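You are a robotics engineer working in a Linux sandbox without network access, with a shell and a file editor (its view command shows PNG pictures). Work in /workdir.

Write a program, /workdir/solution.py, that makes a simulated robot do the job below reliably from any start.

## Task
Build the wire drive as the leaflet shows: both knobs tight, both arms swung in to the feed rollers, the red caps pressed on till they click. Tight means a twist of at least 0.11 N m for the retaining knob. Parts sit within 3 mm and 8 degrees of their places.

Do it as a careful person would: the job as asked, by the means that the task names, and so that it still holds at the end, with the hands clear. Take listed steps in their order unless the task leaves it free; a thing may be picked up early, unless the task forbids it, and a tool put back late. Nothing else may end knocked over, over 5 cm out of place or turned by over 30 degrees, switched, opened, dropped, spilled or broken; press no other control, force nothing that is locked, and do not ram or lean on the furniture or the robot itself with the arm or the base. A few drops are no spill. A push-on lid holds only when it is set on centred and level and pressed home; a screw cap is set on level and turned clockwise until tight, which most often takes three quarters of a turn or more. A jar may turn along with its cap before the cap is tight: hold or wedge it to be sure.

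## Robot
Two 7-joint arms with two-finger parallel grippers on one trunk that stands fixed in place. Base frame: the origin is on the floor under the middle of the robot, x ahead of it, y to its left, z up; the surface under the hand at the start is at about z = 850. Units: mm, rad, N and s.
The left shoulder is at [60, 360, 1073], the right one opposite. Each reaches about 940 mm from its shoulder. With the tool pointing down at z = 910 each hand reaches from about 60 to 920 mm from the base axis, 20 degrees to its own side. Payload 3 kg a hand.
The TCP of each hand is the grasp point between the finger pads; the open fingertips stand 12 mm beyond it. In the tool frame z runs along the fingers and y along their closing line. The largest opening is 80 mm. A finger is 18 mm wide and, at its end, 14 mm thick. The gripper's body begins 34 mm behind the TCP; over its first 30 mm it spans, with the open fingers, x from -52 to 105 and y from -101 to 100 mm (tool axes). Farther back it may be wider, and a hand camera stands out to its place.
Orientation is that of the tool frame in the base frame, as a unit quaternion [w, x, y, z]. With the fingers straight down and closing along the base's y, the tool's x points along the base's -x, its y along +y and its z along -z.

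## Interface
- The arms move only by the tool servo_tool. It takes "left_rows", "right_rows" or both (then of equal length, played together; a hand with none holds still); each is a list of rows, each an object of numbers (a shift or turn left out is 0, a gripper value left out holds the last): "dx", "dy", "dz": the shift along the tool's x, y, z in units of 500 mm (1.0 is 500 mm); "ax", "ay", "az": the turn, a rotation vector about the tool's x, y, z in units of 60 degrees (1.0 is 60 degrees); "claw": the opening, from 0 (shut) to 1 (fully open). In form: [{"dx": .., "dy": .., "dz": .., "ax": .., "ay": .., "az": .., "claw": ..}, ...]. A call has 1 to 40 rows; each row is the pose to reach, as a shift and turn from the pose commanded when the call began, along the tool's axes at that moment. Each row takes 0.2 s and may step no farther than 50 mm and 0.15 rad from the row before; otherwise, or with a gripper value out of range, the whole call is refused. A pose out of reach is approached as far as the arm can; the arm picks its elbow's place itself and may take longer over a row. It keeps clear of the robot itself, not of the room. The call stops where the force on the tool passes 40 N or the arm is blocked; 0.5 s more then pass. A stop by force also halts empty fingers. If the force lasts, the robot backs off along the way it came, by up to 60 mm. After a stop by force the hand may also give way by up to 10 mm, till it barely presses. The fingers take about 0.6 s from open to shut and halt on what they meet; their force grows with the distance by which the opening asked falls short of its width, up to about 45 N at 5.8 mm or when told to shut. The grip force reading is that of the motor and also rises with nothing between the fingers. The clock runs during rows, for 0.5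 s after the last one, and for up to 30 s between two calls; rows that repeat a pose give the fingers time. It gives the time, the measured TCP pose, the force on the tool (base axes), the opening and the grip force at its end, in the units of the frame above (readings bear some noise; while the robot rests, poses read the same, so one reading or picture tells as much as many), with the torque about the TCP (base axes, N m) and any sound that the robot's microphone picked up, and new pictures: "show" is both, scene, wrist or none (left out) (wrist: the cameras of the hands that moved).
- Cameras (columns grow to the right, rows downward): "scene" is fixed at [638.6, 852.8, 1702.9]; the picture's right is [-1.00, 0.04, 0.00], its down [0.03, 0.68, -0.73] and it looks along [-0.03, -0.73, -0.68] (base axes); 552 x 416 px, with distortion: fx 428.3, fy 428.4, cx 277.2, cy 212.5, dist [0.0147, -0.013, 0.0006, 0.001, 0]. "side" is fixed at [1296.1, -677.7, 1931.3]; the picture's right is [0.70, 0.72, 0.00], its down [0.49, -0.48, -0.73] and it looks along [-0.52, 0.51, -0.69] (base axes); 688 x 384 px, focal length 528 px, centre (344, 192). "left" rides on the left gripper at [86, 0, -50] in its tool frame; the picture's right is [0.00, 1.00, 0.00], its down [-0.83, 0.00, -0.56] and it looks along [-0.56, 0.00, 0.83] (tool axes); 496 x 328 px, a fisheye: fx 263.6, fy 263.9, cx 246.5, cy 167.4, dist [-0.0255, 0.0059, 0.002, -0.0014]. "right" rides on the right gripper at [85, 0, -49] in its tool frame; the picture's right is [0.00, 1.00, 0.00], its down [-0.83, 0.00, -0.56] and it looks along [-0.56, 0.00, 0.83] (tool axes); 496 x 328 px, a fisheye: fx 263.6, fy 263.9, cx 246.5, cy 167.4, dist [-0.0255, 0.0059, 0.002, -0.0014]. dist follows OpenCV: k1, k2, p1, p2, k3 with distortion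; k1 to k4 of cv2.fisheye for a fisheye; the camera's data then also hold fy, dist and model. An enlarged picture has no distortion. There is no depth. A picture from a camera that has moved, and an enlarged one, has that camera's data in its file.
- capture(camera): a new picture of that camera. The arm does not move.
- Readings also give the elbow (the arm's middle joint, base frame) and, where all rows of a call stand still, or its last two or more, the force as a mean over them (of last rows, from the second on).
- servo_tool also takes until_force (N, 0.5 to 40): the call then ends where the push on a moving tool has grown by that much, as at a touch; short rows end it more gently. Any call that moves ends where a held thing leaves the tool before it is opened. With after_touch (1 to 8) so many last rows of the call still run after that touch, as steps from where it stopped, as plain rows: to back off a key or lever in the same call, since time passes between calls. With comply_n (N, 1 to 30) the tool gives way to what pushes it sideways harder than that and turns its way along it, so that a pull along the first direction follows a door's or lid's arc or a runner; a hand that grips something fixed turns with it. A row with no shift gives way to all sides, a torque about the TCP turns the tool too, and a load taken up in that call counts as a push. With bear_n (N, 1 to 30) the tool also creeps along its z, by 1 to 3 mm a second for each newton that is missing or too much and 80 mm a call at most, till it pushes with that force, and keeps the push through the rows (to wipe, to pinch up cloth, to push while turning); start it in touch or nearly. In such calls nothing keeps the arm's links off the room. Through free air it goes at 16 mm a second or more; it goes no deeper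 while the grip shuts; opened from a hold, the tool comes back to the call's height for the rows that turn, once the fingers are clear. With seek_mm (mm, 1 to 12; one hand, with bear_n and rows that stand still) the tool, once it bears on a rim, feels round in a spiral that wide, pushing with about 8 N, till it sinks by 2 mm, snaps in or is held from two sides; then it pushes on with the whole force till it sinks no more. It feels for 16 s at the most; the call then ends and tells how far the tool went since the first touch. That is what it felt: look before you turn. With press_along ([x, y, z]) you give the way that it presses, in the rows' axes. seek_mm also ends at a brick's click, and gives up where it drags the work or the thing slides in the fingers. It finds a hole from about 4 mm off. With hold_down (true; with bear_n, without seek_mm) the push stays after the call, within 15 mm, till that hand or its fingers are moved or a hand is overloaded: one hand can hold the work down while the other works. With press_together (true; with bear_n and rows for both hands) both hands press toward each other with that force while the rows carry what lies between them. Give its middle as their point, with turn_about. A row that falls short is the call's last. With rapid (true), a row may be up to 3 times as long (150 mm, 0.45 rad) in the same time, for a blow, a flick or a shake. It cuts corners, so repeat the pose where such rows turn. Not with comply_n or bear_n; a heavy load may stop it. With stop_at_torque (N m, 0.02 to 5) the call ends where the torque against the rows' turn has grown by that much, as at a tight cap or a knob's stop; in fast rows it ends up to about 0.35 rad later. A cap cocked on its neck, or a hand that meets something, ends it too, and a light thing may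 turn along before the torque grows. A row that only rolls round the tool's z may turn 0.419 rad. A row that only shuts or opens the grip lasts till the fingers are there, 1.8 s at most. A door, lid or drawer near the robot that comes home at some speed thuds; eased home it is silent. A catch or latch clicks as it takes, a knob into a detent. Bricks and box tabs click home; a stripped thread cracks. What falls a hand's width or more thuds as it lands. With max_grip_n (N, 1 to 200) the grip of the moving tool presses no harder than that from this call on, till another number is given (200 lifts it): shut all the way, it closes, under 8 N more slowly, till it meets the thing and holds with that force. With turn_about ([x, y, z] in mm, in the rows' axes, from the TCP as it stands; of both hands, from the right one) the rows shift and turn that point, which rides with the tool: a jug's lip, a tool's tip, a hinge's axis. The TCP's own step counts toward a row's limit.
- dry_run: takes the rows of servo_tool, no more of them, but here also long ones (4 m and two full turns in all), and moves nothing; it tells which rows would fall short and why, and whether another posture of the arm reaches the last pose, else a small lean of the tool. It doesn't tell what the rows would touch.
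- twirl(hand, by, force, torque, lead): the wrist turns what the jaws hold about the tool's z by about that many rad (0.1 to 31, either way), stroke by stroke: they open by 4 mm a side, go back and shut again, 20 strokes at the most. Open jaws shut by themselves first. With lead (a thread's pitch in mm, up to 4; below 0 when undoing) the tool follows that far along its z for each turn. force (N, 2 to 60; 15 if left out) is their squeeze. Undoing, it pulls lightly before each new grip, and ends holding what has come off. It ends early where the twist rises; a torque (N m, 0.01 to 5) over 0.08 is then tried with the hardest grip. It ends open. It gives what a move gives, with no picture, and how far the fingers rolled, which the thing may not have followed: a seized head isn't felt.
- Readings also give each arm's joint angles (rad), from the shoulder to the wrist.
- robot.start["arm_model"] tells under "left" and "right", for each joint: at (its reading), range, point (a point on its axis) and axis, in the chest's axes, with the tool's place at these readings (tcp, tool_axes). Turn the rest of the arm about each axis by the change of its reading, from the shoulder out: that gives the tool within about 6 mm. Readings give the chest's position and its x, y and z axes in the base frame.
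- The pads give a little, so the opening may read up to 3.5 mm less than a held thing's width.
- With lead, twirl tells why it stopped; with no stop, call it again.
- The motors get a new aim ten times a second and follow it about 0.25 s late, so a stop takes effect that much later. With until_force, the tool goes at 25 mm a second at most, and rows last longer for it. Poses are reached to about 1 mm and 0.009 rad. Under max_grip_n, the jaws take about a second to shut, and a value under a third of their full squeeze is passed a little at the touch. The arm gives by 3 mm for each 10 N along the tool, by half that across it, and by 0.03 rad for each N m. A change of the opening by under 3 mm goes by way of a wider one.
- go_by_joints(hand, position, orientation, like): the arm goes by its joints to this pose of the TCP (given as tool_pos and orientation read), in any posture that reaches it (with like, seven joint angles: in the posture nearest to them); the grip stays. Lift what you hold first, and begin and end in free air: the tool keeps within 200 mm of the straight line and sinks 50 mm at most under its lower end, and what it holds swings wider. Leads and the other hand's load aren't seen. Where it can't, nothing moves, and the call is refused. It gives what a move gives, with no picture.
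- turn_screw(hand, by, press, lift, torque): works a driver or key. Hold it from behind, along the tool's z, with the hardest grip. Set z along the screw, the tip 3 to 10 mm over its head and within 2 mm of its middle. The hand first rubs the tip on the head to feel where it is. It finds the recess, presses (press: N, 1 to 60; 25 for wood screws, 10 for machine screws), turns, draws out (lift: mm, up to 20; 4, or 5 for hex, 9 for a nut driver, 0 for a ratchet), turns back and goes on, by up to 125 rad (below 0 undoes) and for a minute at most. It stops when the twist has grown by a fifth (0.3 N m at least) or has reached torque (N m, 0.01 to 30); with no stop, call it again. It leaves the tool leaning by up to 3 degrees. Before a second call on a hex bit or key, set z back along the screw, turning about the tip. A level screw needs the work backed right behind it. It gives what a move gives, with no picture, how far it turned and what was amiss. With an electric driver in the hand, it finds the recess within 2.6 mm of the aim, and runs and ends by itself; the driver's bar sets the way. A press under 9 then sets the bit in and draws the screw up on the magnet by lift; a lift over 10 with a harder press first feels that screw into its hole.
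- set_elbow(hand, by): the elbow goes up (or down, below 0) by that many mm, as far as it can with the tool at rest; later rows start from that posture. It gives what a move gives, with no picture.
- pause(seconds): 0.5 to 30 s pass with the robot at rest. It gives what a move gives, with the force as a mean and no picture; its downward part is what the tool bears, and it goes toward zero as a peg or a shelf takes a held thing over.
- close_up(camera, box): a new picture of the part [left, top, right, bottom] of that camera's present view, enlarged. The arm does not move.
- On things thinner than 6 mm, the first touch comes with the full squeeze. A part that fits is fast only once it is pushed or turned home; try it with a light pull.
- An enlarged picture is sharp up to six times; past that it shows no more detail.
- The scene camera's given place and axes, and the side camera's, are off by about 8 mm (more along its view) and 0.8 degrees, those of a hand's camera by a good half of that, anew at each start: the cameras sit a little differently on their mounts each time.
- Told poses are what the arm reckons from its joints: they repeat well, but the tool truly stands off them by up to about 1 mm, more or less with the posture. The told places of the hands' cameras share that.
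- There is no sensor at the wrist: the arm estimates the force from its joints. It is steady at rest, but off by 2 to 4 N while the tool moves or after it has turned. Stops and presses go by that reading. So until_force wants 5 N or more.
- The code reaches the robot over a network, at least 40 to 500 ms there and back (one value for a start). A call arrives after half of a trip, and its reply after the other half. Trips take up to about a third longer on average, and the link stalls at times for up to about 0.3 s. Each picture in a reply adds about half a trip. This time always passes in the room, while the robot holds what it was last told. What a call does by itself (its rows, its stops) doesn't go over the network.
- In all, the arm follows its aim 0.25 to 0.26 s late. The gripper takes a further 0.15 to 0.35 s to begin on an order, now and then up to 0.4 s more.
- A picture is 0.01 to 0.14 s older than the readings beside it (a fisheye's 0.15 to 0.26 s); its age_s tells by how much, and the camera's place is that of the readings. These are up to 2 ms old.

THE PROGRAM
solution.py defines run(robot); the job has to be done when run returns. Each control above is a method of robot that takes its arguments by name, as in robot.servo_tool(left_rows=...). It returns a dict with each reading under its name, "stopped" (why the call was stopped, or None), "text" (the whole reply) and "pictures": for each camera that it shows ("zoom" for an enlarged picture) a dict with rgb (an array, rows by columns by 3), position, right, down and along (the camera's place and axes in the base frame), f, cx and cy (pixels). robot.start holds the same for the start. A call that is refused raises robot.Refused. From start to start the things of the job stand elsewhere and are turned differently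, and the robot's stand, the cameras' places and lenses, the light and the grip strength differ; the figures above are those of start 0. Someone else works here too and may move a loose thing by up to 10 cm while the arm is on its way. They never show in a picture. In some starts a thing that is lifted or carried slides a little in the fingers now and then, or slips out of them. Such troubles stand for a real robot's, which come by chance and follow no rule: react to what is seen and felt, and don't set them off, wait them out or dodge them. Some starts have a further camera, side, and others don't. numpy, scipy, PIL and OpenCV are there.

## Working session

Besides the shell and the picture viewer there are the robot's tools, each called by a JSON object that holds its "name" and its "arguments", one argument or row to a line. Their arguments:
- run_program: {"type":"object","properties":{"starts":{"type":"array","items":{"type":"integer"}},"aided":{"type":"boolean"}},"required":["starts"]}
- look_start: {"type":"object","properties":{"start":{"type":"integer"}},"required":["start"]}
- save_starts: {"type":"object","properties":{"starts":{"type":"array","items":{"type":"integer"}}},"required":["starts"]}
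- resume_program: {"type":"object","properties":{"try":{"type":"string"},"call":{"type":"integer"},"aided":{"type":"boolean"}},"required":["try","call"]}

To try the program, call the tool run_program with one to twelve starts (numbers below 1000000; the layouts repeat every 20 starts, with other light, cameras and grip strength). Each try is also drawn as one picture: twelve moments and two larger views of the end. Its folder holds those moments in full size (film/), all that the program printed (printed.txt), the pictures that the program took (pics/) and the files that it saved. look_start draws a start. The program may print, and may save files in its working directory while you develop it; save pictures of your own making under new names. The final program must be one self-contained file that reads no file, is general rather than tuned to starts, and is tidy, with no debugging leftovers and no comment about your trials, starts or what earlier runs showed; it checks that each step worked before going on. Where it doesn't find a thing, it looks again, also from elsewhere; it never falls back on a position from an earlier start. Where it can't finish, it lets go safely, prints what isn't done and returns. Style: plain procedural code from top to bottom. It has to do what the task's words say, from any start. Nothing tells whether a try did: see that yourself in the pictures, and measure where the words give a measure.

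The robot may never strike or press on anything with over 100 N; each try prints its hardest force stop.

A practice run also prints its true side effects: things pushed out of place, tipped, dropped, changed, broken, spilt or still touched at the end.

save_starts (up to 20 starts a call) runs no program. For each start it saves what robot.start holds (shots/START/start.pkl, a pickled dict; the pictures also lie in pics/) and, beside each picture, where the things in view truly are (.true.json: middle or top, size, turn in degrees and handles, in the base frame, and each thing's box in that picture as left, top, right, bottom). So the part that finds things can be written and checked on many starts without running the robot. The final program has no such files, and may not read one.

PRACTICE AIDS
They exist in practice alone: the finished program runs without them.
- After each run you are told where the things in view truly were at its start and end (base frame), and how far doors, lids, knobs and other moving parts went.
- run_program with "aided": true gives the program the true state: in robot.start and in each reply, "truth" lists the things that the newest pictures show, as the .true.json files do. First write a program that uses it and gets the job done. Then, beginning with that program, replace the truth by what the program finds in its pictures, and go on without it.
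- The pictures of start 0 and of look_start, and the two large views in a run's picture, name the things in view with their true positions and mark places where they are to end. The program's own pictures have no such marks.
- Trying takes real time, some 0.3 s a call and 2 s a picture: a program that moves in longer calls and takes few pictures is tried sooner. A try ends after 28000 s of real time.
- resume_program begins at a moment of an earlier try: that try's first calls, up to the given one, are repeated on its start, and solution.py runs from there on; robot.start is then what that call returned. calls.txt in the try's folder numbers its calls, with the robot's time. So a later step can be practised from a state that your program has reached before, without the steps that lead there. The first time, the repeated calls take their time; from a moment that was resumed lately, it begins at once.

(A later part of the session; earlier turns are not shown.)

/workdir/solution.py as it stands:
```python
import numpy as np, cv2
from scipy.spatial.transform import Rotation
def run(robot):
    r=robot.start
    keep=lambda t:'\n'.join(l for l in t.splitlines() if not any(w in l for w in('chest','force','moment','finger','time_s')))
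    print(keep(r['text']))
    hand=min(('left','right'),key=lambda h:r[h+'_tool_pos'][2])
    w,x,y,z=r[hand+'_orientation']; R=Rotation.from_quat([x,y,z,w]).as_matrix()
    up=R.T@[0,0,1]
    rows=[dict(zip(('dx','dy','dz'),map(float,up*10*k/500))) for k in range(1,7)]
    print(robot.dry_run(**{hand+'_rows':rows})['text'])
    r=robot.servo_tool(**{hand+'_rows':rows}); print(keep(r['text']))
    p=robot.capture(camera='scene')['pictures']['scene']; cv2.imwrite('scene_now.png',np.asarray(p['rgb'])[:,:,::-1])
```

```bash
cd /workdir && cat src/70_plan* src/75_handle*
```

```text
# ---------------------------------------------------------------- planning grips
# A grip G is the tool's pose in the part's frame; its inverse P is the part's pose in the tool's frame.

ROOM = 1.2
SWUNG_OUT = 12.0
LEANED = np.array([frame(axes=ry(tilt) @ DOWN) for tilt in range(-60, 70, 3)])
LOWEST_FINGER = (LEANED[:, 2, :3] @ FINGER.T).min(1)
LOWEST_BODY = (LEANED[:, 2, :3] @ BODY.T).min(1) - 4


def bite(hold, G):
    """How much (mm) of a hold's patch lies well under the pads; G is in the hold's frame."""
    x, _, z = apply(inv(G), hold['patch']).T
    return np.clip(np.min([9 - np.abs(x), z + 6, TIP - z], axis=0) / 3, 0, 1).mean() * hold['height']


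def upright_grips(part):
    """Grips along the part's axis, in which it can go straight on its pins, as (cost, grip, width)."""
    shape = SHAPES[part['kind']]
    for hold, higher in itertools.product(shape['holds'], (0, 2.5, 5, 7.5)):
        G = frame([0, 0, shape['tips'] + TIP + higher], DOWN)
        if bite(hold, G) > 4 and hold['width'] < 30 + 20 * is_round(part['kind']):
            for spin in hold['spins']:
                yield higher + 3 * (hold is not shape['holds'][0]), hold['T'] @ turned(G, rz(spin)), hold['width']


def drop_costs(kind, P):
    """For each lean of the tool, how far from upright a part is once let go, and how far the hand is above its foot."""
    poses = LEANED @ P
    tilt = np.degrees(np.arccos(np.clip(poses[:, 2, 2], -1, 1)))
    askew = np.abs(wrap(tilt, 90))
    foot = lowest(SHAPES[kind]['solids'], poses)
    tube_down = (kind == 'inlet guide') & (poses[:, 2, 0] < -0.5)
    cost = np.where((askew < 23) & ~tube_down & (LOWEST_FINGER - foot > ROOM), 100 * np.round(tilt / 90) + askew, np.inf)
    return cost, LOWEST_BODY - foot


def leaned_grips(part):
    """Grips from which the part can be put down again, cheaper the nearer to upright that is."""
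    shape, T = SHAPES[part['kind']], part['T']
    floor = lowest(shape['solids'], T)
    for hold in shape['holds']:
        for spin in hold['spins']:
            base = hold['T'] @ frame(axes=rz(spin + heading(T[2, :3]) * (len(hold['spins']) > 2)))
            up = (T @ base)[2, :3]
            for tilt in range(-48, 64, 6) if abs(up[1]) < 0.3 else ():
                aim = frame([0, 0, hold['aim']], ry(heading([up[2], up[0]]) + tilt) @ DOWN)
                for aside, back in itertools.product((-6, -3, 0, 3, 6), (0, 2, 4, 6, 8, 10, 13, 16, 18)):
                    G = aim @ frame([aside, 0, -back])
                    level = (T @ base @ G)[2]
                    if min((FINGER @ level[:3]).min(), (BODY @ level[:3]).min() - 4) + level[3] > min(floor, table_level() + 1) + ROOM:
                        held = bite(hold, G)
                        cost, spare = drop_costs(part['kind'], inv(base @ G))
                        if held > 4.5 and np.isfinite(cost[spare > ROOM]).any():
                            yield (cost[spare > ROOM].min() + 1.5 * max(12 - held, 0) + 0.3 * abs(aside) + 0.05 * abs(tilt), base @ G,
                                   hold['width'])


def reachable(hand, *poses):
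    """Whether the arm can take these poses, the first of which must not have failed it before."""
    return not any(hand == who and norm(T[:3, 3] - poses[0][:3, 3]) < 15 and norm(rotvec(T[:3, :3] @ poses[0][:3, :3].T)) < 0.4
                   for who, T in world['failed']) and all(can_take(hand, T) for T in poses)


def strain(hand, T):
    """How far the wrist is turned from the middle of its range at a pose."""
    return abs(wrap(heading(-T[:3, 0]) - bearing(hand, T[:3, 3]) + 45))


def way_in(part, G, width, solids):
    """The widest opening with which the fingers get round a part, and the room that they have; None if there is none."""
    goal, own = part['T'] @ G, moved(SHAPES[part['kind']]['solids'], inv(G))
    if room_for(goal, width, solids) > ROOM and distance(own, finger_points(width + 1.5)).min() > 0:
        for opening in width + 14, width + 9, width + 6:
            if room_for(goal, opening, solids) > ROOM and min(room_for(frame([0, 0, -back]), opening, own) for back in (0, 8, 16)) > 1.7:
                room = min(room_for(backed(goal, back), opening, solids) for back in (4, 12, 24, 40))
                if room > ROOM:
                    return opening, room


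def way_on(hand, site, P, width):
    """The pose (in the housing's frame) in which a held part goes on its pins with room for the hand, or None."""
    kind, H = site['kind'], world['housing']
    solids = near(obstacles(), seat_of(site)[:3, 3], 150)
    spins = [SWUNG_OUT * np.sign(site['seat'][1, 3])] if kind == 'arm' else range(0, 360, 10 if is_round(kind) else SHAPES[kind]['period'])
    options = []
    for spin in spins:
        seat = site['seat'] @ frame(axes=rz(spin))
        goal = H @ seat @ inv(P)
        ends = [goal] + [H @ site['seat'] @ inv(P)] * (kind == 'arm')
        room = min(room_for(shifted(T, [0, 0, 1.5]), opening, solids) for T in ends for opening in (width, width + 7))
        if room > 1.5:
            options.append((min(room, 3.5) - 0.004 * strain(hand, goal), seat, ends))
    for _, seat, ends in sorted(options, key=lambda option: -option[0]):
        if reachable(hand, *ends, shifted(ends[0], [0, 0, 70])):
            return seat


def plan_direct(part, site):
    """The hand, grip, width and opening with which a part can go straight to its site, or None."""
    solids = near(obstacles(part), middle_of(part), 220)
    options, checked = [], {}
    for cost, G, width in upright_grips(part) if part['T'][2, 2] > 0.6 else ():
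        way = way_in(part, G, width, solids)
        if way:
            options.append((cost - 0.4 * (way[0] - width) - 1.5 * min(way[1], 5), G, width, way[0]))
    for hand in hands_for(middle_of(part), seat_of(site)[:3, 3]):
        for _, G, width, opening in sorted(options, key=lambda option: option[0] + 0.01 * strain(hand, part['T'] @ option[1])):
            alike = (hand, width, G[2, 3], is_round(part['kind']) or heading(G[:3, 0]))
            if checked.get(alike, True) and reachable(hand, part['T'] @ G, backed(part['T'] @ G, 40)):
                checked[alike] = way_on(hand, site, inv(G), width) is not None
                if checked[alike]:
                    return hand, G, width, opening


def plan_regrip(part, site):
    """The same for a grip in which the part can at least be laid down anew."""
    hands = hands_for(middle_of(part), seat_of(site)[:3, 3])
    solids = near(obstacles(part), middle_of(part), 220)
    options = []
    for cost, G, width in sorted(leaned_grips(part), key=lambda grip: grip[0]):
        if options and cost > min(option[0] for option in options):
            break
        way = way_in(part, G, width, solids)
        for hand in hands if way else ():
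            if reachable(hand, part['T'] @ G, backed(part['T'] @ G, 40)):
                options.append((cost + 0.4 * (width + 14 - way[0]) + 1.5 * max(4 - way[1], 0) + 4 * hands.index(hand), hand, G, width, way[0]))
                break
    return min(options, key=lambda option: option[0])[1:] if options else None


def plan_pick(part, site):
    return plan_direct(part, site) or plan_regrip(part, site)


def free_spots(hand, site):
    """Places on the boards, else on the table, where a part can be put down and taken up again; the best first."""
    spots = []
    others = moved(HOUSING['solids'], world['housing']) + [solid for part in world['loose'] for solid in solids_of(part)]
    for x, y in itertools.product(range(-170, 130, 20), range(-440, 441, 20)):
        spot = apply(world['bench'], [x, y, -PLATE_HEIGHT])
        inside = max([(BOARD_SIZE[:2] / 2 - np.abs(apply(inv(T), spot)[:2])).min() for T in world['boards']] + [-99])
        spot[2] += BOARD_SIZE[2] * (inside > 0)
        free = distance(others, spot[None])[0]
        stretch = min(max(norm(p[:2] - shoulder(who)[:2]) for p in (spot, seat_of(site)[:3, 3])) for who in SIDE)
        if abs(inside + 10) > 35 and free > 45 and norm(spot[:2] - shoulder(hand)[:2]) < 780:
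            spots.append((min(free, 110) + min(abs(inside), 45) - 60 * (inside < 0) - max(stretch - 660, 0)
                          - 0.06 * norm(spot - tool(hand)[:3, 3]), spot))
    return [spot for _, spot in sorted(spots, key=lambda spot: -spot[0])]


def drop_poses(hand, site, P, width):
    """Poses of the tool at which a held part can be let go, first those that leave it nearest to upright."""
    shape, solids, spots = SHAPES[site['kind']], obstacles(), free_spots(hand, site)
    cost, spare = drop_costs(site['kind'], P)
    cost = cost + np.where(spare > ROOM, 0, np.where(spare > -12, 8, np.inf))
    for some in spots[:24], spots[24:200:4]:
        for i, spot in itertools.product(np.argsort(cost)[:np.isfinite(cost).sum()], some):
            close = near(solids, spot, 230)
            for turn in 0, -30, 30, -60, 60, -90, 90, -120, 120, -150, 150, 180:
                goal = turned(LEANED[i], rz(bearing(hand, spot) - 45 + turn))
                goal = shifted(goal, spot - np.r_[apply(goal @ P, shape['middle'])[:2], lowest(shape['solids'], goal @ P)])
                if (all(room_for(backed(goal, back), width + 10, close) > ROOM + back / 10 for back in (0, 20, 40))
                        and distance(close, apply(shifted(goal @ P, [0, 0, 8]), shape['edges'][::9, :3])).min() > 7
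                        and reachable(hand, goal, backed(goal, 45))):
                    yield goal


def leads_on(site, T):
    """Whether a part that is let go at a pose, upright or nearly, can go straight to its site however it settles."""
    T = turned(T, swing(T[:3, 2], [0, 0, 1]))
    return all(plan_direct(dict(kind=site['kind'], T=turned(T, rz(by))), site) for by in (-15, 15))


def plan_drop(hand, site, P, width):
    """The tool's pose at which to let go of a held part."""
    goals = list(itertools.islice(drop_poses(hand, site, P, width), 14))
    if not goals:
        world['failed'].clear()
        raise Trouble(f'there is no place to put the {site["kind"]} down')
    return next((goal for goal in goals if (goal @ P)[2, 2] > 0.8 and leads_on(site, goal @ P)), goals[0])


# ---------------------------------------------------------------- picking up and putting down

def picture_of(hand, kind, T, margin):
    span = apply(T, SHAPES[kind]['edges'][:, :3])
    middle = (span.min(0) + span.max(0)) / 2
    return zoom(hand, middle, np.linalg.norm(span - middle, axis=1).max() + margin)


def is_held():
    held = world['held']
    return held is not None and abs(gap(held['hand']) - held['width'] + 1) < 3.2


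def check_held():
    if not is_held():
        raise Trouble(f'the {world["held"]["kind"]} is not in the fingers')


def measure_held():
    """Brings the held part's pose in the fingers up to date with the hand's camera."""
    check_held()
    held = world['held']
    shape, here = SHAPES[held['kind']], tool(held['hand'])
    pic = picture_of(held['hand'], held['kind'], here @ held['P'], 6)
    axes = np.kron(np.eye(2), here[:3, :3])
    loose, stiff = (axes @ np.diag([0.1, 1, 0.1, roll, pitch, 20]) @ axes.T for roll, pitch in ((3000, 100), (1e6, 1e6)))
    middle, fits = apply(held['P'], shape['middle']), []
    for shifts, pitches in ((-3, -1.5, 0, 1.5, 3), (0, -6, 6)), (range(-10, 11, 2), range(-24, 25, 8)):
        starts = [here @ shifted(turned(held['P'], ry(pitch), middle), [x, 0, z]) for x in shifts for z in shifts for pitch in pitches]
        fits.append(best_of(shape, starts, pic, loose, 5))
        if fits[-1][1] > 0.42:
            break
    T, share = max(fits, key=lambda found: found[1])
    if share > 0.3:
        axis = (here @ held['P'])[:3, 2]
        if angle(T[:3, 2], axis) < 3:
            T = turned(T, swing(T[:3, 2], axis), apply(T, shape['middle']))
            T = fit(shape, T, [pic], [0.8, 0.6, 0.45, 0.35], (T, stiff))
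        held['P'] = inv(here) @ T


def take_hold(part, site, plan):
    """Grips a part as planned, after a last look from just above it."""
    kind, shape = part['kind'], SHAPES[part['kind']]
    if plan is None:
        world['failed'].clear()
        raise Trouble(f'there is no way to grip the {kind}')
    hand, G, width, opening = plan
    world['failed'].append((hand, part['T'] @ G))
    park(OTHER[hand])
    travel(hand, backed(part['T'] @ G, 40), opening)
    pic = picture_of(hand, kind, part['T'], 8)
    starts = [shifted(part['T'], [x, y, 0]) for x in (-2, 0, 2) for y in (-2, 0, 2)]
    T, share = best_of(shape, starts, pic, np.diag([0.05, 0.05, 1e4, 1e8, 1e8, 100]), 3)
    if share < 0.27:
        raise Trouble(f'the {kind} is no longer where it was')
    if is_round(kind):
        G = inv(T) @ shifted(part['T'], T[:3, 3] - part['T'][:3, 3]) @ G
    goal = T @ G
    settle(hand, backed(goal, 24), 80)
    if feel(hand, goal, 7, speed=25) and (inv(tool(hand)) @ goal)[2, 3] > 2:
        raise Trouble(f'the fingers met something on their way to the {kind}')
    forget(part)
    world['held'] = dict(hand=hand, site=site, kind=kind, width=width, P=inv(G))
    grip(hand, 0)
    check_held()


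def pick(part, site, plan):
    take_hold(part, site, plan)
    hand = world['held']['hand']
    go(hand, shifted(tool(hand), [0, 0, 45]), 70)
    measure_held()
    world['failed'].pop()


def let_go(wider):
    """Opens the fingers by that much and draws them back."""
    held, world['held'] = world['held'], None
    grip(held['hand'], held['width'] + wider, 4)
    go(held['hand'], backed(tool(held['hand']), 40), 70)


def put_down():
    """Lays the held part on a free spot, turned as far toward upright as the hand can."""
    held = world['held']
    hand, solids = held['hand'], SHAPES[held['kind']]['solids']
    goal = plan_drop(hand, held['site'], held['P'], held['width'])
    floor = lowest(solids, goal @ held['P'])
    world['failed'].append((hand, goal))
    travel(hand, shifted(goal, [0, 0, 35]))
    measure_held()
    goal = shifted(goal, [0, 0, floor - lowest(solids, goal @ held['P'])])
    if feel(hand, goal, 6, speed=20) and tool(hand)[2, 3] > goal[2, 3] + 7:
        raise Trouble(f'the hand met something as it put the {held["kind"]} down')
    check_held()
    world['failed'].pop()
    world['loose'].append(dict(kind=held['kind'], T=tool(hand) @ held['P'], merit=2 * SURE, handled=True))
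    let_go(10)


def make_room(part):
    """Moves the nearest neighbour that can be gripped away from a part; tells whether there was one."""
    for other in sorted(world['loose'], key=lambda other: norm(middle_of(other) - middle_of(part))):
        site = next(site for site in SITES if site['kind'] == other['kind'])
        if other is not part and norm(middle_of(other) - middle_of(part)) < 110 and not other.get('handled'):
            other = inspect(other, site)
            plan = other and plan_pick(other, site)
            if plan:
                pick(other, site, plan)
                put_down()
                return True
    return False
```

```bash
cd /workdir && cat src/80_install* src/90_run* dev/hooks.py dev/t_full.py dev/build.py
```

```text
# ---------------------------------------------------------------- putting parts on

KNOB_TORQUE = 0.18
THREAD_PITCH = 1.25


def fitted_solids():
    return [solid for part in world['fitted'] for solid in solids_of(part)]


def measure_site(hand, site):
    """Brings the housing's pose up to date from a wide and a close picture of a site, taken past the held part."""
    H, held = world['housing'], world['held']
    top = seat_of(site)[:3, 3] + [0, 0, site['rise']]
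    in_hand = moved(SHAPES[held['kind']]['solids'], tool(hand) @ held['P'])
    wide = zoom(hand, top, 75)
    wide['screens'] += in_hand + fitted_solids()
    weight = np.diag([0.3, 0.3, 1e4, 1e8, 1e8, 1e5])
    for shifts in (0,), (-3, 0, 3), (-9, -6, -3, 0, 3, 6, 9):
        starts = [shifted(H, [x, y, 0]) for x in shifts for y in shifts]
        T = max((fit(HOUSING, T, [wide], [2.5, 2, 1.5, 1, 0.7, 0.7], (T, weight)) for T in starts), key=lambda T: merit(HOUSING, T, [wide], 0.8))
        if rate(HOUSING, T, [wide], 0.8)[0] > 0.4:
            break
    if rate(HOUSING, T, [wide], 0.8)[0] < 0.25:
        raise Trouble('the housing is not where it was')
    move_housing(T)
    close = zoom(hand, seat_of(site)[:3, 3] + [0, 0, site['rise'] - 7], 27)
    close['screens'] += in_hand + [solid for part in world['fitted'] if norm(part['T'][:2, 3] - top[:2]) > 12 for solid in solids_of(part)]
    starts = [shifted(T, [x, y, 0]) for x in (-1.2, 0, 1.2) for y in (-1.2, 0, 1.2)]
    T, share = best_of(site['marks'], starts, close, np.diag([0.3, 0.3, 1e4, 1e8, 1e8, 1e8]), 5)
    if share > 0.25:
        move_housing(T)


def put_on(site):
    """Brings the held part to the top of its pin; gives False if it does not lie right in the fingers for that."""
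    held, kind = world['held'], site['kind']
    hand = held['hand']
    for arrived in False, True:
        straight = angle(held['P'][:3, 2], [0, 0, -1]) < (3 if kind == 'knob' else 10) and (kind != 'knob' or abs(held['P'][0, 3]) < 2.5)
        seat = way_on(hand, site, held['P'], held['width']) if straight else None
        if seat is None:
            return False
        (go if arrived else travel)(hand, shifted(world['housing'] @ seat @ inv(held['P']), [0, 0, site['rise'] + 30]))
        measure_held()
    measure_site(hand, site)
    world['placed'][site['name']], bot['heard'] = seat, ''
    goal = world['housing'] @ seat @ inv(held['P'])
    settle(hand, shifted(goal, [0, 0, site['rise'] + 3]))
    if kind == 'knob' and not feel(hand, shifted(goal, [0, 0, site['rise'] - 7]), 6, speed=12):
        raise Trouble('the knob did not meet its stud')
    check_held()
    return True


def on_pin(hand, site):
    """Pictures a part that should be on its pin, at any height; gives its pose, or None."""
    kind, rise = site['kind'], site['rise']
    T = world['housing'] @ world['placed'][site['name']]
    pic = picture_of(hand, kind, shifted(T, [0, 0, rise / 2]), rise / 2 + 5)
    pic['screens'] += fitted_solids() + [solid for solid in moved(HOUSING['solids'], world['housing']) if solid[0]]
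    fits = []
    for heights, turns in ((0, 1.5) if kind != 'knob' else range(10), (0,)), (np.arange(0, rise + 1, 1.5), range(-30, 31, 6) if kind == 'arm' else (0,)):
        starts = [shifted(T, [x, y, z]) @ frame(axes=rz(turn)) for z in heights for turn in turns
                  for x, y in ((0, 0), (1.5, 0), (-1.5, 0), (0, 1.5), (0, -1.5))]
        fits.append(best_of(SHAPES[kind], starts, pic, np.diag([0.3, 0.3, 0.02, 1e5, 1e5, 20]), 6))
        if fits[-1][1] > 0.42:
            break
    found, share = max(fits, key=lambda found: found[1])
    return found if share > 0.3 and (kind == 'arm' or colour_share(kind, found, [pic]) > 0.3) else None


def look_at_site(site):
    """The part on a site's pin, seen from where a hand is or else from other sides; None if it is not there."""
    point = seat_of(site)[:3, 3] + [0, 0, 10]
    hand = min(SIDE, key=lambda hand: norm(tool(hand)[:3, 3] - point))
    for turn in [None] * (norm(tool(hand)[:3, 3] - point) < 100) + [-45, -135, 45]:
        if turn is not None:
            hand = hands_for(point)[0]
            aim_at(hand, point, 170, turn, 12)
        T = on_pin(hand, site)
        if T is not None:
            return dict(kind=site['kind'], T=T, merit=np.inf)


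def height_of(T, site):
    return T[2, 3] - seat_of(site)[2, 3]


def is_home(part, site):
    askew = 0 if is_round(site['kind']) else wrap(heading(part['T'][:3, 0]) - heading(seat_of(site)[:3, 0]), SHAPES[site['kind']]['period'])
    return height_of(part['T'], site) < 2 and abs(askew) < 4 and (site['kind'] not in ('knob', 'cap') or site['pin'] in world['fast'])


def push_down(hand, site):
    """Lowers the held part to its seat, feeling for the bore if it meets the rim."""
    level = tool(hand)[2, 3] - height_of(tool(hand) @ world['held']['P'], site)
    for push in 7, 12, 0, 12, 0, 14:
        if push:
            feel(hand, shifted(tool(hand), [0, 0, level - tool(hand)[2, 3] - 0.7 * push]), push)
        else:
            play(hand, [tool(hand)] * 2, bear_n=10, seek_mm=3)
        check_held()
        if tool(hand)[2, 3] < level + 2:
            return
    raise Trouble(f'the {site["name"]} does not go on')


def swing_in(hand, site):
    """Turns the held arm about its post until its roller meets the feed roller."""
    now = tool(hand) @ world['held']['P']
    home = heading(seat_of(site)[:3, 0]) - 1.2 * np.sign(site['seat'][1, 3])
    goal = turned(shifted(tool(hand), [0, 0, 0.4]), rz(wrap(home - heading(now[:3, 0]))), now[:3, 3])
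    play(hand, path(hand, goal, 20) + [goal])
    world['placed'][site['name']] = site['seat']


def press_home(hand, site):
    """Presses the held cap until it clicks."""
    for push in 0, 10, 16, 24, 32:
        if push:
            feel(hand, shifted(tool(hand), [0, 0, -2 - 0.65 * push]), push, speed=12)
        if 'snap' in bot['heard'] or 'click' in bot['heard']:
            return world['fast'].add(site['pin'])
    raise Trouble('the cap does not click')


def tighten(hand, site):
    """Turns the held knob down its stud until it has resisted twice in a row."""
    above, world['held'], stops = world['held']['P'][2, 3], None, 0
    for by in 10, 14, 14, 8, 8, 8, 8:
        reply = call('twirl', hand=hand, by=by, force=25, torque=KNOB_TORQUE, lead=THREAD_PITCH)
        stops = stops + 1 if 'twist' in str(reply['stopped']) else 0
        knob = on_pin(hand, site)
        if knob is None or height_of(knob, site) > site['rise'] - 0.6:
            break
        if stops > 1 and height_of(knob, site) < 2:
            world['fast'].add(site['pin'])
            return go(hand, backed(tool(hand), 40), 70)
        settle(hand, frame(knob[:3, 3] + [0, 0, above], tool(hand)[:3, :3]))
    raise Trouble(f'the {site["name"]} is not down tight yet')


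def work_home(site):
    """Takes the part that is held on its pin the rest of the way, and lets go."""
    hand = world['held']['hand']
    if site['kind'] == 'knob':
        return tighten(hand, site)
    push_down(hand, site)
    if site['kind'] == 'arm':
        swing_in(hand, site)
    if site['kind'] == 'cap':
        press_home(hand, site)
    let_go(6)


# ---------------------------------------------------------------- the job

def recover(site):
    """After trouble: lays down what is still held, draws the hand back and looks at what lies there now."""
    hand = min(SIDE, key=lambda hand: tool(hand)[2, 3])
    point, held = tool(hand)[:3, 3], world['held']
    if is_held():
        world['placed'].pop(site['name'], None)
        go(held['hand'], shifted(tool(held['hand']), [0, 0, 45]), 50)
        measure_held()
        put_down()
    else:
        world['held'] = None
        if held:
            grip(held['hand'], max(held['width'], gap(held['hand'])) + 6, 4)
        go(hand, backed(tool(hand), 40), 60)
    T, H = find_housing(), world['housing']
    if norm(T[:2, 3] - H[:2, 3]) > 4 or angle(T[:3, 0], H[:3, 0]) > 1.5:
        move_housing(frame([*T[:2, 3], H[2, 3]], T[:3, :3]))
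    if site['name'] not in world['placed']:
        look_around(point)
        if missing(site['kind']):
            survey([site['kind']])


def advance(site):
    """Looks how a site stands and does the next thing for it; tells whether its part is home."""
    part = look_at_site(site) if site['name'] in world['placed'] else None
    if is_home(part, site) if part else site['pin'] in world['fast']:
        world['fitted'].append(dict(kind=site['kind'], T=seat_of(site), merit=np.inf))
        world['loose'] = [other for other in world['loose'] if not clash(world['fitted'][-1], other)]
        return True
    if part and height_of(part['T'], site) < site['rise'] - 0.6:
        take_hold(part, site, plan_pick(part, site))
        work_home(site)
        return False
    if world['placed'].pop(site['name'], None) is not None and not part:
        look_around(seat_of(site)[:3, 3])
    part = part or find_part(site)
    plan = plan_pick(part, site)
    if plan or not make_room(part):
        pick(part, site, plan)
        if put_on(site):
            work_home(site)
        else:
            put_down()
    return False


def fit_part(site):
    """Works at a site, as often as it takes, until its part is seen to be home."""
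    shaken = False
    for _ in range(20):
        try:
            if shaken:
                recover(site)
                shaken = False
            if advance(site):
                return
        except Trouble as trouble:
            print(f'{site["name"]}: {trouble}')
            shaken = world['held'] is not None or not shaken
    raise Trouble(f'the {site["name"]} could not be fitted')


def run(robot):
    connect(robot)
    try:
        get_bearings()
        survey(list(COUNT))
        for site in SITES:
            fit_part(site)
        del world['fitted'][-4:]
        for site in SITES[-4:]:  # the arms may have swung out as the caps went on
            fit_part(site)
        print('The wire drive is built.')
    except Trouble as trouble:
        print(f'Stopped: {trouble}. Not done:', ', '.join(site['name'] for site in SITES[len(world['fitted']):]))
    with contextlib.suppress(Trouble):
        if world['held']:
            hand = world['held']['hand']
            feel(hand, shifted(tool(hand), [0, 0, table_level() - tool(hand)[2, 3]]), 6)
            let_go(8)
    for hand in SIDE:
        with contextlib.suppress(Trouble):
            park(hand)
# ---- development hooks (not part of the final program)
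import pickle, time, traceback, resource
LOG=[]; TRUTH=[]; T0=time.time()
np.set_printoptions(precision=2,suppress=True,linewidth=200)
_call=call
def call(name,**k):
    bot['calls']=bot.get('calls',0)+1
    r=_call(name,**k)
    bot['truth']=r.get('truth')
    return r
def logged(p,hand):
    q=dict(p,tag=bot.get('tag',''),truth=bot['truth'],hand=hand,gap=gap(hand),call=bot['calls'])
    q['rgb']=cv2.imencode('.jpg',p['rgb'],[cv2.IMWRITE_JPEG_QUALITY,97,cv2.IMWRITE_JPEG_SAMPLING_FACTOR,cv2.IMWRITE_JPEG_SAMPLING_FACTOR_444])[1].ravel()
    LOG.append(q); p['log']=q; return p
_zoom=zoom
def zoom(hand,point,radius): return logged(_zoom(hand,point,radius),hand)
_mosaic=mosaic
def mosaic(hand,point,radius):
    p=_mosaic(hand,point,radius); del LOG[-4:]; p.pop('log'); return logged(p,hand)
def save(**more):
    pickle.dump(LOG+[dict(things=TRUTH,start=bot['robot'].start,mount=bot['mount'],world=world,calls=bot['calls'],reading={k:v for k,v in bot['reading'].items() if k!='pictures'},tag='end',**more)],open('log.pkl','wb'))
def restore(robot):
    import base64
    S=pickle.loads(base64.b64decode(STATE)); first=robot.start
    robot.start=dict(S['start'],**{k:v for k,v in first.items() if k not in('pictures',)})
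    bot.update(robot=robot,reading=first if 'left_tool_pos' in first else S['reading'],lens=S['start']['pictures'],mount=S['mount'],calls=S['calls'],truth=None,heard=''); world.update(S['world'])
# ---- development wrapper: traces the steps into trace.txt and keeps snapshots for resuming
import copy
SNAP={}; TR=open('trace.txt','w')
def say(*a):
    print(f"[{bot.get('calls',0):4d} {bot['reading'].get('time_s',0):5.0f}s]",*a,file=TR,flush=True)
def rel(p): return np.round(np.asarray(p)-world['housing'][:3,3],1)
def pose_s(T):
    return f"{np.round(T[:3,3],1)} tilt {angle(T[:3,2],[0,0,1]):.0f} yaw {heading(T[:3,0]):.0f}"
def traced(name,after=None,tag=None):
    f=globals()[name]
    def g(*a,**k):
        old=bot.get('tag',''); bot['tag']=tag or name; t0=time.process_time(); n0=len(LOG)
        try: r=f(*a,**k)
        except Trouble as e:
            say(f'   {name} TROUBLE: {e}',f'pics {n0}..{len(LOG)-1}'); raise
        finally: bot['tag']=old
        dt=time.process_time()-t0
        if after: say(f'   {name}:',after(r,*a,**k),(f'cpu {dt:.0f}s' if dt>4 else '')+(f' #{n0}..{len(LOG)-1}' if len(LOG)>n0+1 else f' #{n0}' if len(LOG)>n0 else ''))
        return r
    globals()[name]=g
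_best_of=best_of
def best_of(shape,starts,pic,weight,count=4):
    T,share=_best_of(shape,starts,pic,weight,count); bot['share']=share
    pic['log']['fit']=([k for k in SHAPES if SHAPES[k] is shape]+[s['name']+' marks' for s in SITES if s['marks'] is shape])[0],T; return T,share
_move_housing=move_housing
def move_housing(T):
    if bot.get('tag')=='measure_site':
        bot['hmove'].append(np.round(apply(T,bot['site']['seat'][:3,3])[:2],2)); LOG[-1].setdefault('fit',('housing',T))
    else: say('   HOUSING MOVED',pose_s(T))
    _move_housing(T)
_measure_site=measure_site
def measure_site(hand,site):
    bot['hmove']=[np.round(seat_of(site)[:2,3],2)]; bot['site']=site; _measure_site(hand,site)
_play=play
def play(hand,poses,opening=None,**o):
    r=_play(hand,poses,opening,**o)
    if ('until_force' in o or 'bear_n' in o or r['stopped']) and (r['stopped'] or bot.get('tag')!='take_hold'):
        h=world['held']
        say('      play',*o.values(),'->',np.round(tool(hand)[:3,3],1),'aim z',np.round(poses[-1][2,3],1),'F',np.round(force(hand),1),'part',np.round((tool(hand)@h['P'])[:3,3],2) if h else '',
            '|',str(r['stopped']).replace('the force on the tool changed by as much','force').split('): ')[-1][:60])
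    return r
_call2=call
def call(name,**k):
    r=_call2(name,**k)
    if name=='twirl': say('      twirl',k['by'],'->',np.round(tool(k['hand'])[:3,3],1),str(r['stopped'])[:40],[l for l in r['text'].splitlines() if 'roll' in l][:1])
    if any(l.startswith('heard') for l in r['text'].splitlines()): say('      HEARD',[l for l in r['text'].splitlines() if l.startswith('heard')])
    return r
def loose_s(): return '; '.join(f"{p['kind']} {rel(middle_of(p)).round().astype(int)} t{angle(p['T'][:3,2],[0,0,1]):.0f} m{p['merit']:.0f}" for p in world['loose'])
traced('find_housing',lambda r,*a:pose_s(r))
traced('calibrate',lambda r,h,*a:h+' '+str(np.round(world['housing'][:3,3],2))+f" yaw {heading(world['housing'][:3,0]):.2f}")
traced('survey',lambda r,*a:f"{len(world['boards'])} boards; "+loose_s())
traced('look_around',lambda r,*a:loose_s())
def _ins(r,part,site):
    if r: LOG[-1]['fit']=LOG[-2]['fit']=(r['kind'],r['T'])
    return 'None' if r is None else pose_s(r['T'])+f" share {r['share']:.2f} moved {norm(middle_of(r)-middle_of(part)):.1f}"
traced('inspect',_ins)
traced('plan_pick',lambda r,part,site:r and f"{r[0]} lean {angle((part['T']@r[1])[:3,2],[0,0,-1]):.0f} yaw {heading(-(part['T']@r[1])[:3,0]):.0f} width {r[2]} open {r[3]} inhand tilt {angle(inv(r[1])[:3,2],[0,0,-1]):.0f}")
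traced('take_hold',lambda r,*a:f"gap {gap(world['held']['hand'])} share {bot['share']:.2f} P {np.round(world['held']['P'][:3,3],1)} axis {np.round(world['held']['P'][:3,2],2)}")
traced('measure_held',lambda r:f"share {bot['share']:.2f} P {np.round(world['held']['P'][:3,3],2)} axis {np.round(world['held']['P'][:3,2],2)}")
traced('measure_site',lambda r,*a:f"share {bot['share']:.2f} seat {' '.join(map(str,bot['hmove']))}")
traced('on_pin',lambda r,h,s:f"share {bot['share']:.2f} "+('None' if r is None else f"at {np.round(r[:2,3],2)} height {height_of(r,s):.2f} yaw {heading(r[:3,0]):.1f}"))
traced('plan_drop',lambda r,h,s,P,w:f"at {rel(r[:3,3]).round()} lean {angle(r[:3,2],[0,0,-1]):.0f} part tilt {angle((r@P)[:3,2],[0,0,1]):.0f}")
traced('put_down',lambda r,*a:'')
traced('make_room',lambda r,p:r)
traced('put_on',None)
traced('work_home',None)
traced('recover',lambda r,s:'')
_fit_part=fit_part
def fit_part(site):
    if 'STATE' in globals() and [s['name'] for s in SITES].index(site['name'])<len(world['fitted']): return
    SNAP.setdefault(site['name'],copy.deepcopy(dict(world=world,mount=bot['mount'],calls=bot['calls'],reading={k:v for k,v in bot['reading'].items() if k!='pictures'})))
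    say('==',site['name']); save(snap=SNAP); _fit_part(site)
_run=run
def run(robot):
    try:
        if 'STATE' in globals():
            restore(robot); g=globals(); g['connect']=g['get_bearings']=lambda *a:None
            keep=g['survey']
            def once(*a): g['survey']=keep
            g['survey']=once
        _run(robot)
    except Exception:
        traceback.print_exc(); say(traceback.format_exc())
    say('end; real',round(time.time()-T0),'cpu',round(time.process_time()),'rss MB',resource.getrusage(resource.RUSAGE_SELF).ru_maxrss//1024)
    save(snap=SNAP)
import sys,glob,pickle,base64,numpy as np
args=[a for a in sys.argv[1:] if not a.startswith('@')]
parts=sorted(glob.glob('/workdir/src/[0-9]*.py'))+['/workdir/dev/'+a for a in args]
s='\n\n\n'.join(open(p).read().strip() for p in parts)+'\n'
for a in sys.argv[1:]:
    if a.startswith('@'):
        run,_,name=a[1:].partition(':'); S=pickle.load(open(glob.glob(f'/workdir/runs/{run}/log.pkl')[0],'rb'))[-1]; S.pop('things'); S.update(S.pop('snap')[name])
        S['start']={'arm_model':S['start']['arm_model'],'pictures':{h:dict(S['start']['pictures'][h],rgb=np.zeros((328,496,0))) for h in('left','right')}}
        s+=f"STATE={base64.b64encode(pickle.dumps(S))!r}\n"; print('calls',S['calls'])
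compile(s,'solution.py','exec'); open('/workdir/solution.py','w').write(s); print(len(s.splitlines()),'lines')
```

```bash
cd /workdir && cat solution.py; grep -n -i -B6 -A6 "TROUBLE" runs/020_start28/trace.txt | head -90; sed -n 615,645p runs/020_start28/calls.txt
```

```text
import numpy as np, cv2
from scipy.spatial.transform import Rotation
def run(robot):
    r=robot.start
    keep=lambda t:'\n'.join(l for l in t.splitlines() if not any(w in l for w in('chest','force','moment','finger','time_s')))
    print(keep(r['text']))
    hand=min(('left','right'),key=lambda h:r[h+'_tool_pos'][2])
    w,x,y,z=r[hand+'_orientation']; R=Rotation.from_quat([x,y,z,w]).as_matrix()
    up=R.T@[0,0,1]
    rows=[dict(zip(('dx','dy','dz'),map(float,up*10*k/500))) for k in range(1,7)]
    print(robot.dry_run(**{hand+'_rows':rows})['text'])
    r=robot.servo_tool(**{hand+'_rows':rows}); print(keep(r['text']))
    p=robot.capture(camera='scene')['pictures']['scene']; cv2.imwrite('scene_now.png',np.asarray(p['rgb'])[:,:,::-1])
176-[ 613  1283s]    on_pin: share 0.84 at [704.19 -16.21] height -0.40 yaw 9.1  #165
177-[ 613  1283s] == first arm
178-[ 617  1292s]    on_pin: share 0.46 at [703.22 147.94] height -0.36 yaw -118.0  #166
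179-[ 617  1292s] == second arm
180-[ 621  1302s]    on_pin: share 0.49 at [703.95 -15.94] height -1.66 yaw 118.1  #167
181-[ 621  1302s] == first cap
182:[ 625  1306s]    recover TROUBLE: the right hand did not get there: it fell short pics 168..167
183:[ 629  1310s]    recover TROUBLE: the right hand did not get there: it fell short pics 168..167
184:[ 633  1314s]    recover TROUBLE: the right hand did not get there: it fell short pics 168..167
185:[ 637  1317s]    recover TROUBLE: the right hand did not get there: it fell short pics 168..167
186-[ 640  1324s]    on_pin: share 0.85 at [702.95 148.49] height -0.36 yaw -18.9  #168
187-[ 640  1324s] == second cap
188-[ 644  1333s]    on_pin: share 0.80 at [704.01 -15.88] height -0.60 yaw 11.8  #169
189-[ 646  1336s] end; real 1763 cpu 121 rss MB 371
615 1288.9 s servo_tool
616 1292.3 s servo_tool
617 1292.4 s close_up
618 1294.6 s servo_tool
619 1297.8 s servo_tool
620 1301.6 s servo_tool
621 1301.7 s close_up
622 1303.4 s servo_tool
623 1304.4 s servo_tool
624 1305.4 s servo_tool
625 1306.4 s servo_tool
626 1307.2 s servo_tool
627 1308.0 s servo_tool
628 1309.0 s servo_tool
629 1310.0 s servo_tool
630 1310.8 s servo_tool
631 1311.7 s servo_tool
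632 1312.7 s servo_tool
633 1313.5 s servo_tool
634 1314.3 s servo_tool
635 1315.1 s servo_tool
636 1316.1 s servo_tool
637 1317.1 s servo_tool
638 1320.9 s servo_tool
639 1324.1 s servo_tool
640 1324.2 s close_up
641 1326.4 s servo_tool
642 1329.6 s servo_tool
643 1333.4 s servo_tool
644 1333.5 s close_up
645 1334.9 s servo_tool
```

```bash
cd /workdir && tail -75 runs/020_start30/trace.txt; cat runs/020_start30/printed.txt; sed -n 686,735p runs/020_start30/calls.txt; cat runs/021_start27/printed.txt
```

```text
[ 614  1215s]       play 12 -> [705.9  50.9 953.6] aim z 916.7 F [ 0.  -0.1 -0.7] part [704.49  49.18 928.47] | force as was asked; the commanded pose now lies on the row's
[ 615  1222s]       play 10 3 -> [704.2  48.6 922.3] aim z 953.6 F [-1.8  0.2  0.7] part [702.5   46.65 897.21] | it sank and bears again, or is held from two sides; the comm
[ 619  1228s]    on_pin: share 0.48 at [703.75  48.12] height -0.92 yaw -117.5  #163
[ 619  1228s] == second arm
[ 625  1242s]    inspect: [ 721.5 -342.1  865.9] tilt 0 yaw -18 share 0.48 moved 0.6  #164..165
[ 625  1242s]    plan_pick: right lean 0 yaw 12 width 22 open 36 inhand tilt 0 
[ 631  1255s]    take_hold: gap 21.6 share 0.58 P [ 0.  0. 22.] axis [ 0.  0. -1.]  #166
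[ 633  1257s]    measure_held: share 0.59 P [-0.16  0.02 21.99] axis [-0. -0. -1.]  #167
[ 636  1264s]    measure_held: share 0.55 P [ 0.54  0.05 22.65] axis [-0.07  0.01 -1.  ]  #168
[ 638  1265s]    measure_held: share 0.54 P [ 0.72  0.12 22.61] axis [-0.07  0.01 -1.  ]  #169
[ 640  1265s]    measure_site: share 0.64 seat [ 704.96 -115.36] [ 700.77 -116.22] [ 702.67 -115.38]  #170..171
[ 644  1274s]       play 7 -> [ 703.3 -115.3  952. ] aim z 917.6 F [-2.2  0.8 -1.1] part [ 702.36 -114.94  929.4 ] | force as was asked; the commanded pose now lies on the row's
[ 645  1277s]       play 12 -> [ 703.  -115.5  922.3] aim z 914.1 F [-0.3  2.   1.3] part [ 702.15 -115.03  899.7 ] | force as was asked; the commanded pose now lies on the row's
[ 649  1284s]    on_pin: share 0.50 at [ 702.92 -115.34] height 0.14 yaw 118.2  #172
[ 649  1284s] == first cap
[ 655  1298s]    inspect: [666.8 190.7 865.9] tilt 0 yaw -16 share 0.64 moved 1.2  #173..174
[ 655  1298s]    plan_pick: left lean 0 yaw -66 width 20 open 34 inhand tilt 0 
[ 663  1313s]    take_hold: gap 19.1 share 0.80 P [-0.  0. 15.] axis [-0.  0. -1.]  #175
[ 665  1315s]    measure_held: share 0.79 P [-0.78  0.35 15.18] axis [ 0.  0. -1.]  #176
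[ 669  1320s]    measure_held: share 0.70 P [-0.75  0.32 15.14] axis [ 0.  0. -1.]  #177
[ 671  1322s]    measure_held: share 0.71 P [-0.78  0.33 15.16] axis [ 0.  0. -1.]  #178
[ 673  1322s]    measure_site: share 0.77 seat [702.68  48.62] [704.99  49.44] [705.23  48.86]  #179..180
[ 677  1328s]       play 7 -> [704.5  48.6 938.1] aim z 933.2 F [-0.1  0.1 -0.9] part [705.27  48.09 922.94] | force as was asked; the commanded pose now lies on the row's
[ 678  1330s]       HEARD ['heard: snap']
[ 678  1330s]       play 10 -> [704.6  48.5 936.9] aim z 929.6 F [ 1.2 -2.1 -1.7] part [705.38  48.02 921.74] | force as was asked; the commanded pose now lies on the row's
[ 681  1334s]    on_pin: share 0.76 at [705.13  48.85] height -0.69 yaw -0.4  #181
[ 681  1334s] == second cap
[ 690  1350s]    inspect: [ 759.3 -222.4  865.9] tilt 180 yaw 6 share 0.76 moved 1.0  #182..183
[ 690  1350s]    plan_pick: right lean 30 yaw 135 width 20 open 34 inhand tilt 150 
[ 693  1358s]    take_hold TROUBLE: the right hand did not get there: it fell short pics 184..183
[ 695  1360s]    recover TROUBLE: the right hand did not get there: it fell short pics 184..183
[ 702  1372s]    inspect: [ 759.6 -223.   865.9] tilt 180 yaw 46 share 0.71 moved 0.7  #184..185
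[ 702  1372s]    plan_pick: right lean 24 yaw 106 width 20 open 34 inhand tilt 156 
[ 711  1391s]    take_hold: gap 19.1 share 0.68 P [-3.3  0.   2.7] axis [ 0.41 -0.    0.91]  #186
[ 713  1393s]    measure_held: share 0.68 P [-2.85 -0.11  1.88] axis [ 0.41 -0.01  0.91]  #187
[ 713  1393s]    plan_drop: at [  72. -287.  -17.] lean 48 part tilt 108 
[ 718  1405s]    measure_held: share 0.65 P [-7.62  0.31  5.55] axis [ 0.41 -0.01  0.91]  #188
[ 719  1408s]       play 6 -> [ 734.3 -319.5  889.1] aim z 889.2 F [0.  0.4 1.6] part [ 734.86 -320.32  879.72] | None
[ 721  1411s]    put_down:   #188
[ 727  1421s]    inspect: [ 738.6 -323.   875.8] tilt 90 yaw -161 share 0.71 moved 4.6  #189..190
[ 727  1421s]    plan_pick: right lean 48 yaw 109 width 20 open 34 inhand tilt 42 
[ 731  1433s]       play -> [ 724.6 -280.9  927.7] aim z 909.3 F [-8.1  5.9  4.9] part  | the arm was blocked (forearm on something outside); the comm
[ 731  1433s]    take_hold TROUBLE: the right hand did not get there: stopped in row 5 (right hand): the arm was blocked (forearm on something outside); the commanded pose is now the measured one pics 191..190
[ 736  1444s]    find_housing: [661.9 -33.2 899.3] tilt 0 yaw -1  #191
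[ 742  1450s]    look_around: cap [  73 -283  -24] t88 m39  #192
[ 807  1492s]    survey: 2 boards; cap [  74 -283  -25] t88 m44 cpu 5s #193..206
[ 807  1492s]    recover:  cpu 9s #191..206
[ 812  1506s]    inspect: [ 738.7 -323.1  875.8] tilt 90 yaw -161 share 0.70 moved 0.8  #207..208
[ 812  1506s]    plan_pick: right lean 30 yaw -71 width 20 open 34 inhand tilt 60 
[ 821  1520s]    take_hold: gap 18.7 share 0.56 P [-6.9 -0.  14. ] axis [ 0.87  0.01 -0.5 ]  #209
[ 823  1522s]    measure_held: share 0.87 P [-7.11 -0.24 14.39] axis [ 0.87  0.01 -0.5 ]  #210
[ 823  1522s]    plan_drop: at [  72. -287.  -17.] lean 48 part tilt 12 
[ 827  1532s]    measure_held: share 0.92 P [-7.3  -0.2  15.24] axis [ 0.87  0.01 -0.5 ]  #211
[ 828  1535s]       play 6 -> [ 734.6 -320.   883.8] aim z 883.7 F [-1.1  0.  -2. ] part [ 732.36 -314.01  868.16] | None
[ 830  1539s]    put_down:   #211
[ 836  1549s]    inspect: [ 732.6 -314.5  865.9] tilt 0 yaw 29 share 0.70 moved 3.0  #212..213
[ 836  1549s]    plan_pick: right lean 0 yaw -41 width 20 open 34 inhand tilt 0 
[ 844  1562s]    take_hold: gap 19.4 share 0.81 P [-0. -0. 15.] axis [-0.  0. -1.]  #214
[ 846  1564s]    measure_held: share 0.70 P [-1.38 -0.04 13.85] axis [ 0. -0. -1.]  #215
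[ 850  1569s]    measure_held: share 0.66 P [-1.22 -0.09 13.77] axis [ 0. -0. -1.]  #216
[ 852  1571s]    measure_held: share 0.70 P [-1.23 -0.08 13.78] axis [ 0. -0. -1.]  #217
[ 854  1571s]    measure_site: share 0.80 seat [ 704.19 -115.14] [ 702.85 -115.62] [ 703.04 -115.95]  #218..219
[ 858  1577s]       play 7 -> [ 702.4 -115.2  937.2] aim z 931.8 F [-0.2  0.   0.9] part [ 703.53 -115.7   923.42] | force as was asked; the commanded pose now lies on the row's
[ 859  1579s]       HEARD ['heard: snap']
[ 859  1579s]       play 10 -> [ 702.4 -115.5  936.1] aim z 928.7 F [ 2.6 -1.7 -0.8] part [ 703.52 -116.03  922.32] | force as was asked; the commanded pose now lies on the row's
[ 862  1582s]    on_pin: share 0.83 at [ 703.16 -115.85] height -0.24 yaw 51.4  #220
[ 862  1582s] == first arm
[ 866  1591s]    on_pin: share 0.46 at [704.14  48.34] height 0.69 yaw -117.5  #221
[ 866  1591s] == second arm
[ 870  1600s]    on_pin: share 0.54 at [ 703.46 -115.85] height -0.59 yaw 118.2  #222
[ 870  1600s] == first cap
[ 874  1610s]    on_pin: share 0.88 at [703.89  48.76] height 0.75 yaw 0.6  #223
[ 874  1610s] == second cap
[ 878  1619s]    on_pin: share 0.83 at [ 703.22 -115.56] height -0.57 yaw 50.9  #224
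[ 880  1624s] end; real 2164 cpu 194 rss MB 402
first gear: the left hand did not get there: stopped in row 10 (left hand): the held thing left the tool; the commanded pose is now the measured one
second gear: the left hand did not get there: stopped in row 7 (left hand): the held thing left the tool; the commanded pose is now the measured one
second cap: the right hand did not get there: it fell short
second cap: the right hand did not get there: it fell short
second cap: the right hand did not get there: stopped in row 5 (right hand): the arm was blocked (forearm on something outside); the commanded pose is now the measured one
The wire drive is built.
686 1344.0 s close_up
687 1345.0 s servo_tool
688 1348.5 s servo_tool
689 1349.5 s servo_tool
690 1349.6 s close_up
691 1354.3 s servo_tool
692 1357.2 s servo_tool
693 1357.9 s servo_tool
694 1358.9 s servo_tool
695 1359.9 s servo_tool
696 1364.9 s servo_tool
697 1365.9 s servo_tool
698 1365.9 s close_up
699 1367.0 s servo_tool
700 1370.5 s servo_tool
701 1371.5 s servo_tool
702 1371.6 s close_up
703 1376.5 s servo_tool
704 1381.5 s servo_tool
705 1383.1 s servo_tool
706 1384.9 s servo_tool
707 1384.9 s close_up
708 1386.7 s servo_tool
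709 1387.6 s servo_tool
710 1389.6 s servo_tool
711 1391.0 s servo_tool
712 1392.9 s servo_tool
713 1393.0 s close_up
714 1396.3 s servo_tool
715 1401.2 s servo_tool
716 1402.8 s servo_tool
717 1404.6 s servo_tool
718 1404.7 s close_up
719 1407.5 s servo_tool
720 1409.2 s servo_tool
721 1411.0 s servo_tool
722 1413.0 s servo_tool
723 1416.4 s servo_tool
724 1417.3 s servo_tool
725 1417.4 s close_up
726 1421.1 s servo_tool
727 1421.1 s close_up
728 1424.0 s servo_tool
729 1429.0 s servo_tool
730 1431.1 s servo_tool
731 1432.7 s servo_tool
732 1434.6 s servo_tool
733 1436.4 s servo_tool
734 1440.8 s servo_tool
735 1443.8 s servo_tool
left_tool_pos: [506.4, -329.5, 1006.5]
left_orientation: [0.028, 0.921, 0.055, 0.385]
left_joint angles: [-1.475, -1.031, 2.213, 1.227, 0.047, 0.77, -1.841]
left_elbow: [96.9, 57.9, 1193.0]
right_tool_pos: [399.5, -390.3, 1199.4]
right_orientation: [0.003, -0.002, 1.0, 0.001]
right_joint angles: [0.408, -0.754, -0.354, 2.374, -0.239, 1.485, 0.162]
right_elbow: [-75.0, -450.0, 1355.9]
left joints allow a turn about the tool's z of: [2.094, -3.142]
stops so far: 1, the hardest at 40 N
left hand would fall short: row 1, 2, 3, 4, 5, 6 (row 1: the arm would meet the other arm; short by 9.0 mm and 0.0 rad; no clear posture reaches the last pose from here; it does with the tool turned by [0.017, -0.262, 0.017] rad about the base axes)
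left_tool_pos: [506.6, -329.5, 1007.8]
left_orientation: [0.028, 0.921, 0.055, 0.385]
left_joint angles: [-1.475, -1.03, 2.213, 1.225, 0.047, 0.771, -1.843]
left_elbow: [96.9, 59.1, 1193.3]
left hand out of reach, approached as far as the arm can: row 1 (row 1: the arm would meet the other arm; short by 9.0 mm and 0.0 rad)
right_tool_pos: [399.5, -390.3, 1199.4]
right_orientation: [0.003, -0.002, 1.0, 0.001]
right_joint angles: [0.408, -0.754, -0.354, 2.374, -0.239, 1.485, 0.162]
right_elbow: [-75.0, -450.0, 1355.9]
left joints allow a turn about the tool's z of: [1.396, -1.222]
stops so far: 1, the hardest at 40 N
```

```bash
cd /workdir && cat > solution.py <<'E'
import numpy as np, cv2
from scipy.spatial.transform import Rotation
def run(robot):
    r=robot.start
    keep=lambda t:'\n'.join(l for l in t.splitlines() if not any(w in l for w in('chest','force','moment','finger','time_s')))
    print(keep(r['text']))
    for cam in 'scene','side':
        try:
            p=robot.capture(camera=cam)['pictures'][cam]; cv2.imwrite(cam+'_now.png',np.asarray(p['rgb'])[:,:,::-1])
        except Exception as e: print(e)
    for hand in 'left','right':
        w,x,y,z=r[hand+'_orientation']; R=Rotation.from_quat([x,y,z,w]).as_matrix()
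        up=R.T@[0,0,1]
        rows=[dict(zip(('dx','dy','dz'),map(float,up*10*k/500))) for k in range(1,7)]
        print(hand,'up',robot.dry_run(**{hand+'_rows':rows})['text'])
        rows=[dict(dz=-10*k/500) for k in range(1,5)]
        print(hand,'back',robot.dry_run(**{hand+'_rows':rows})['text'])
E
ls runs/020_start30 runs/020_start28
```

```text
runs/020_start28:
calls.txt
film
film.png
log.pkl
pics
printed.txt
solution.py
trace.txt

runs/020_start30:
calls.txt
film
film.png
log.pkl
pics
printed.txt
solution.py
trace.txt
```

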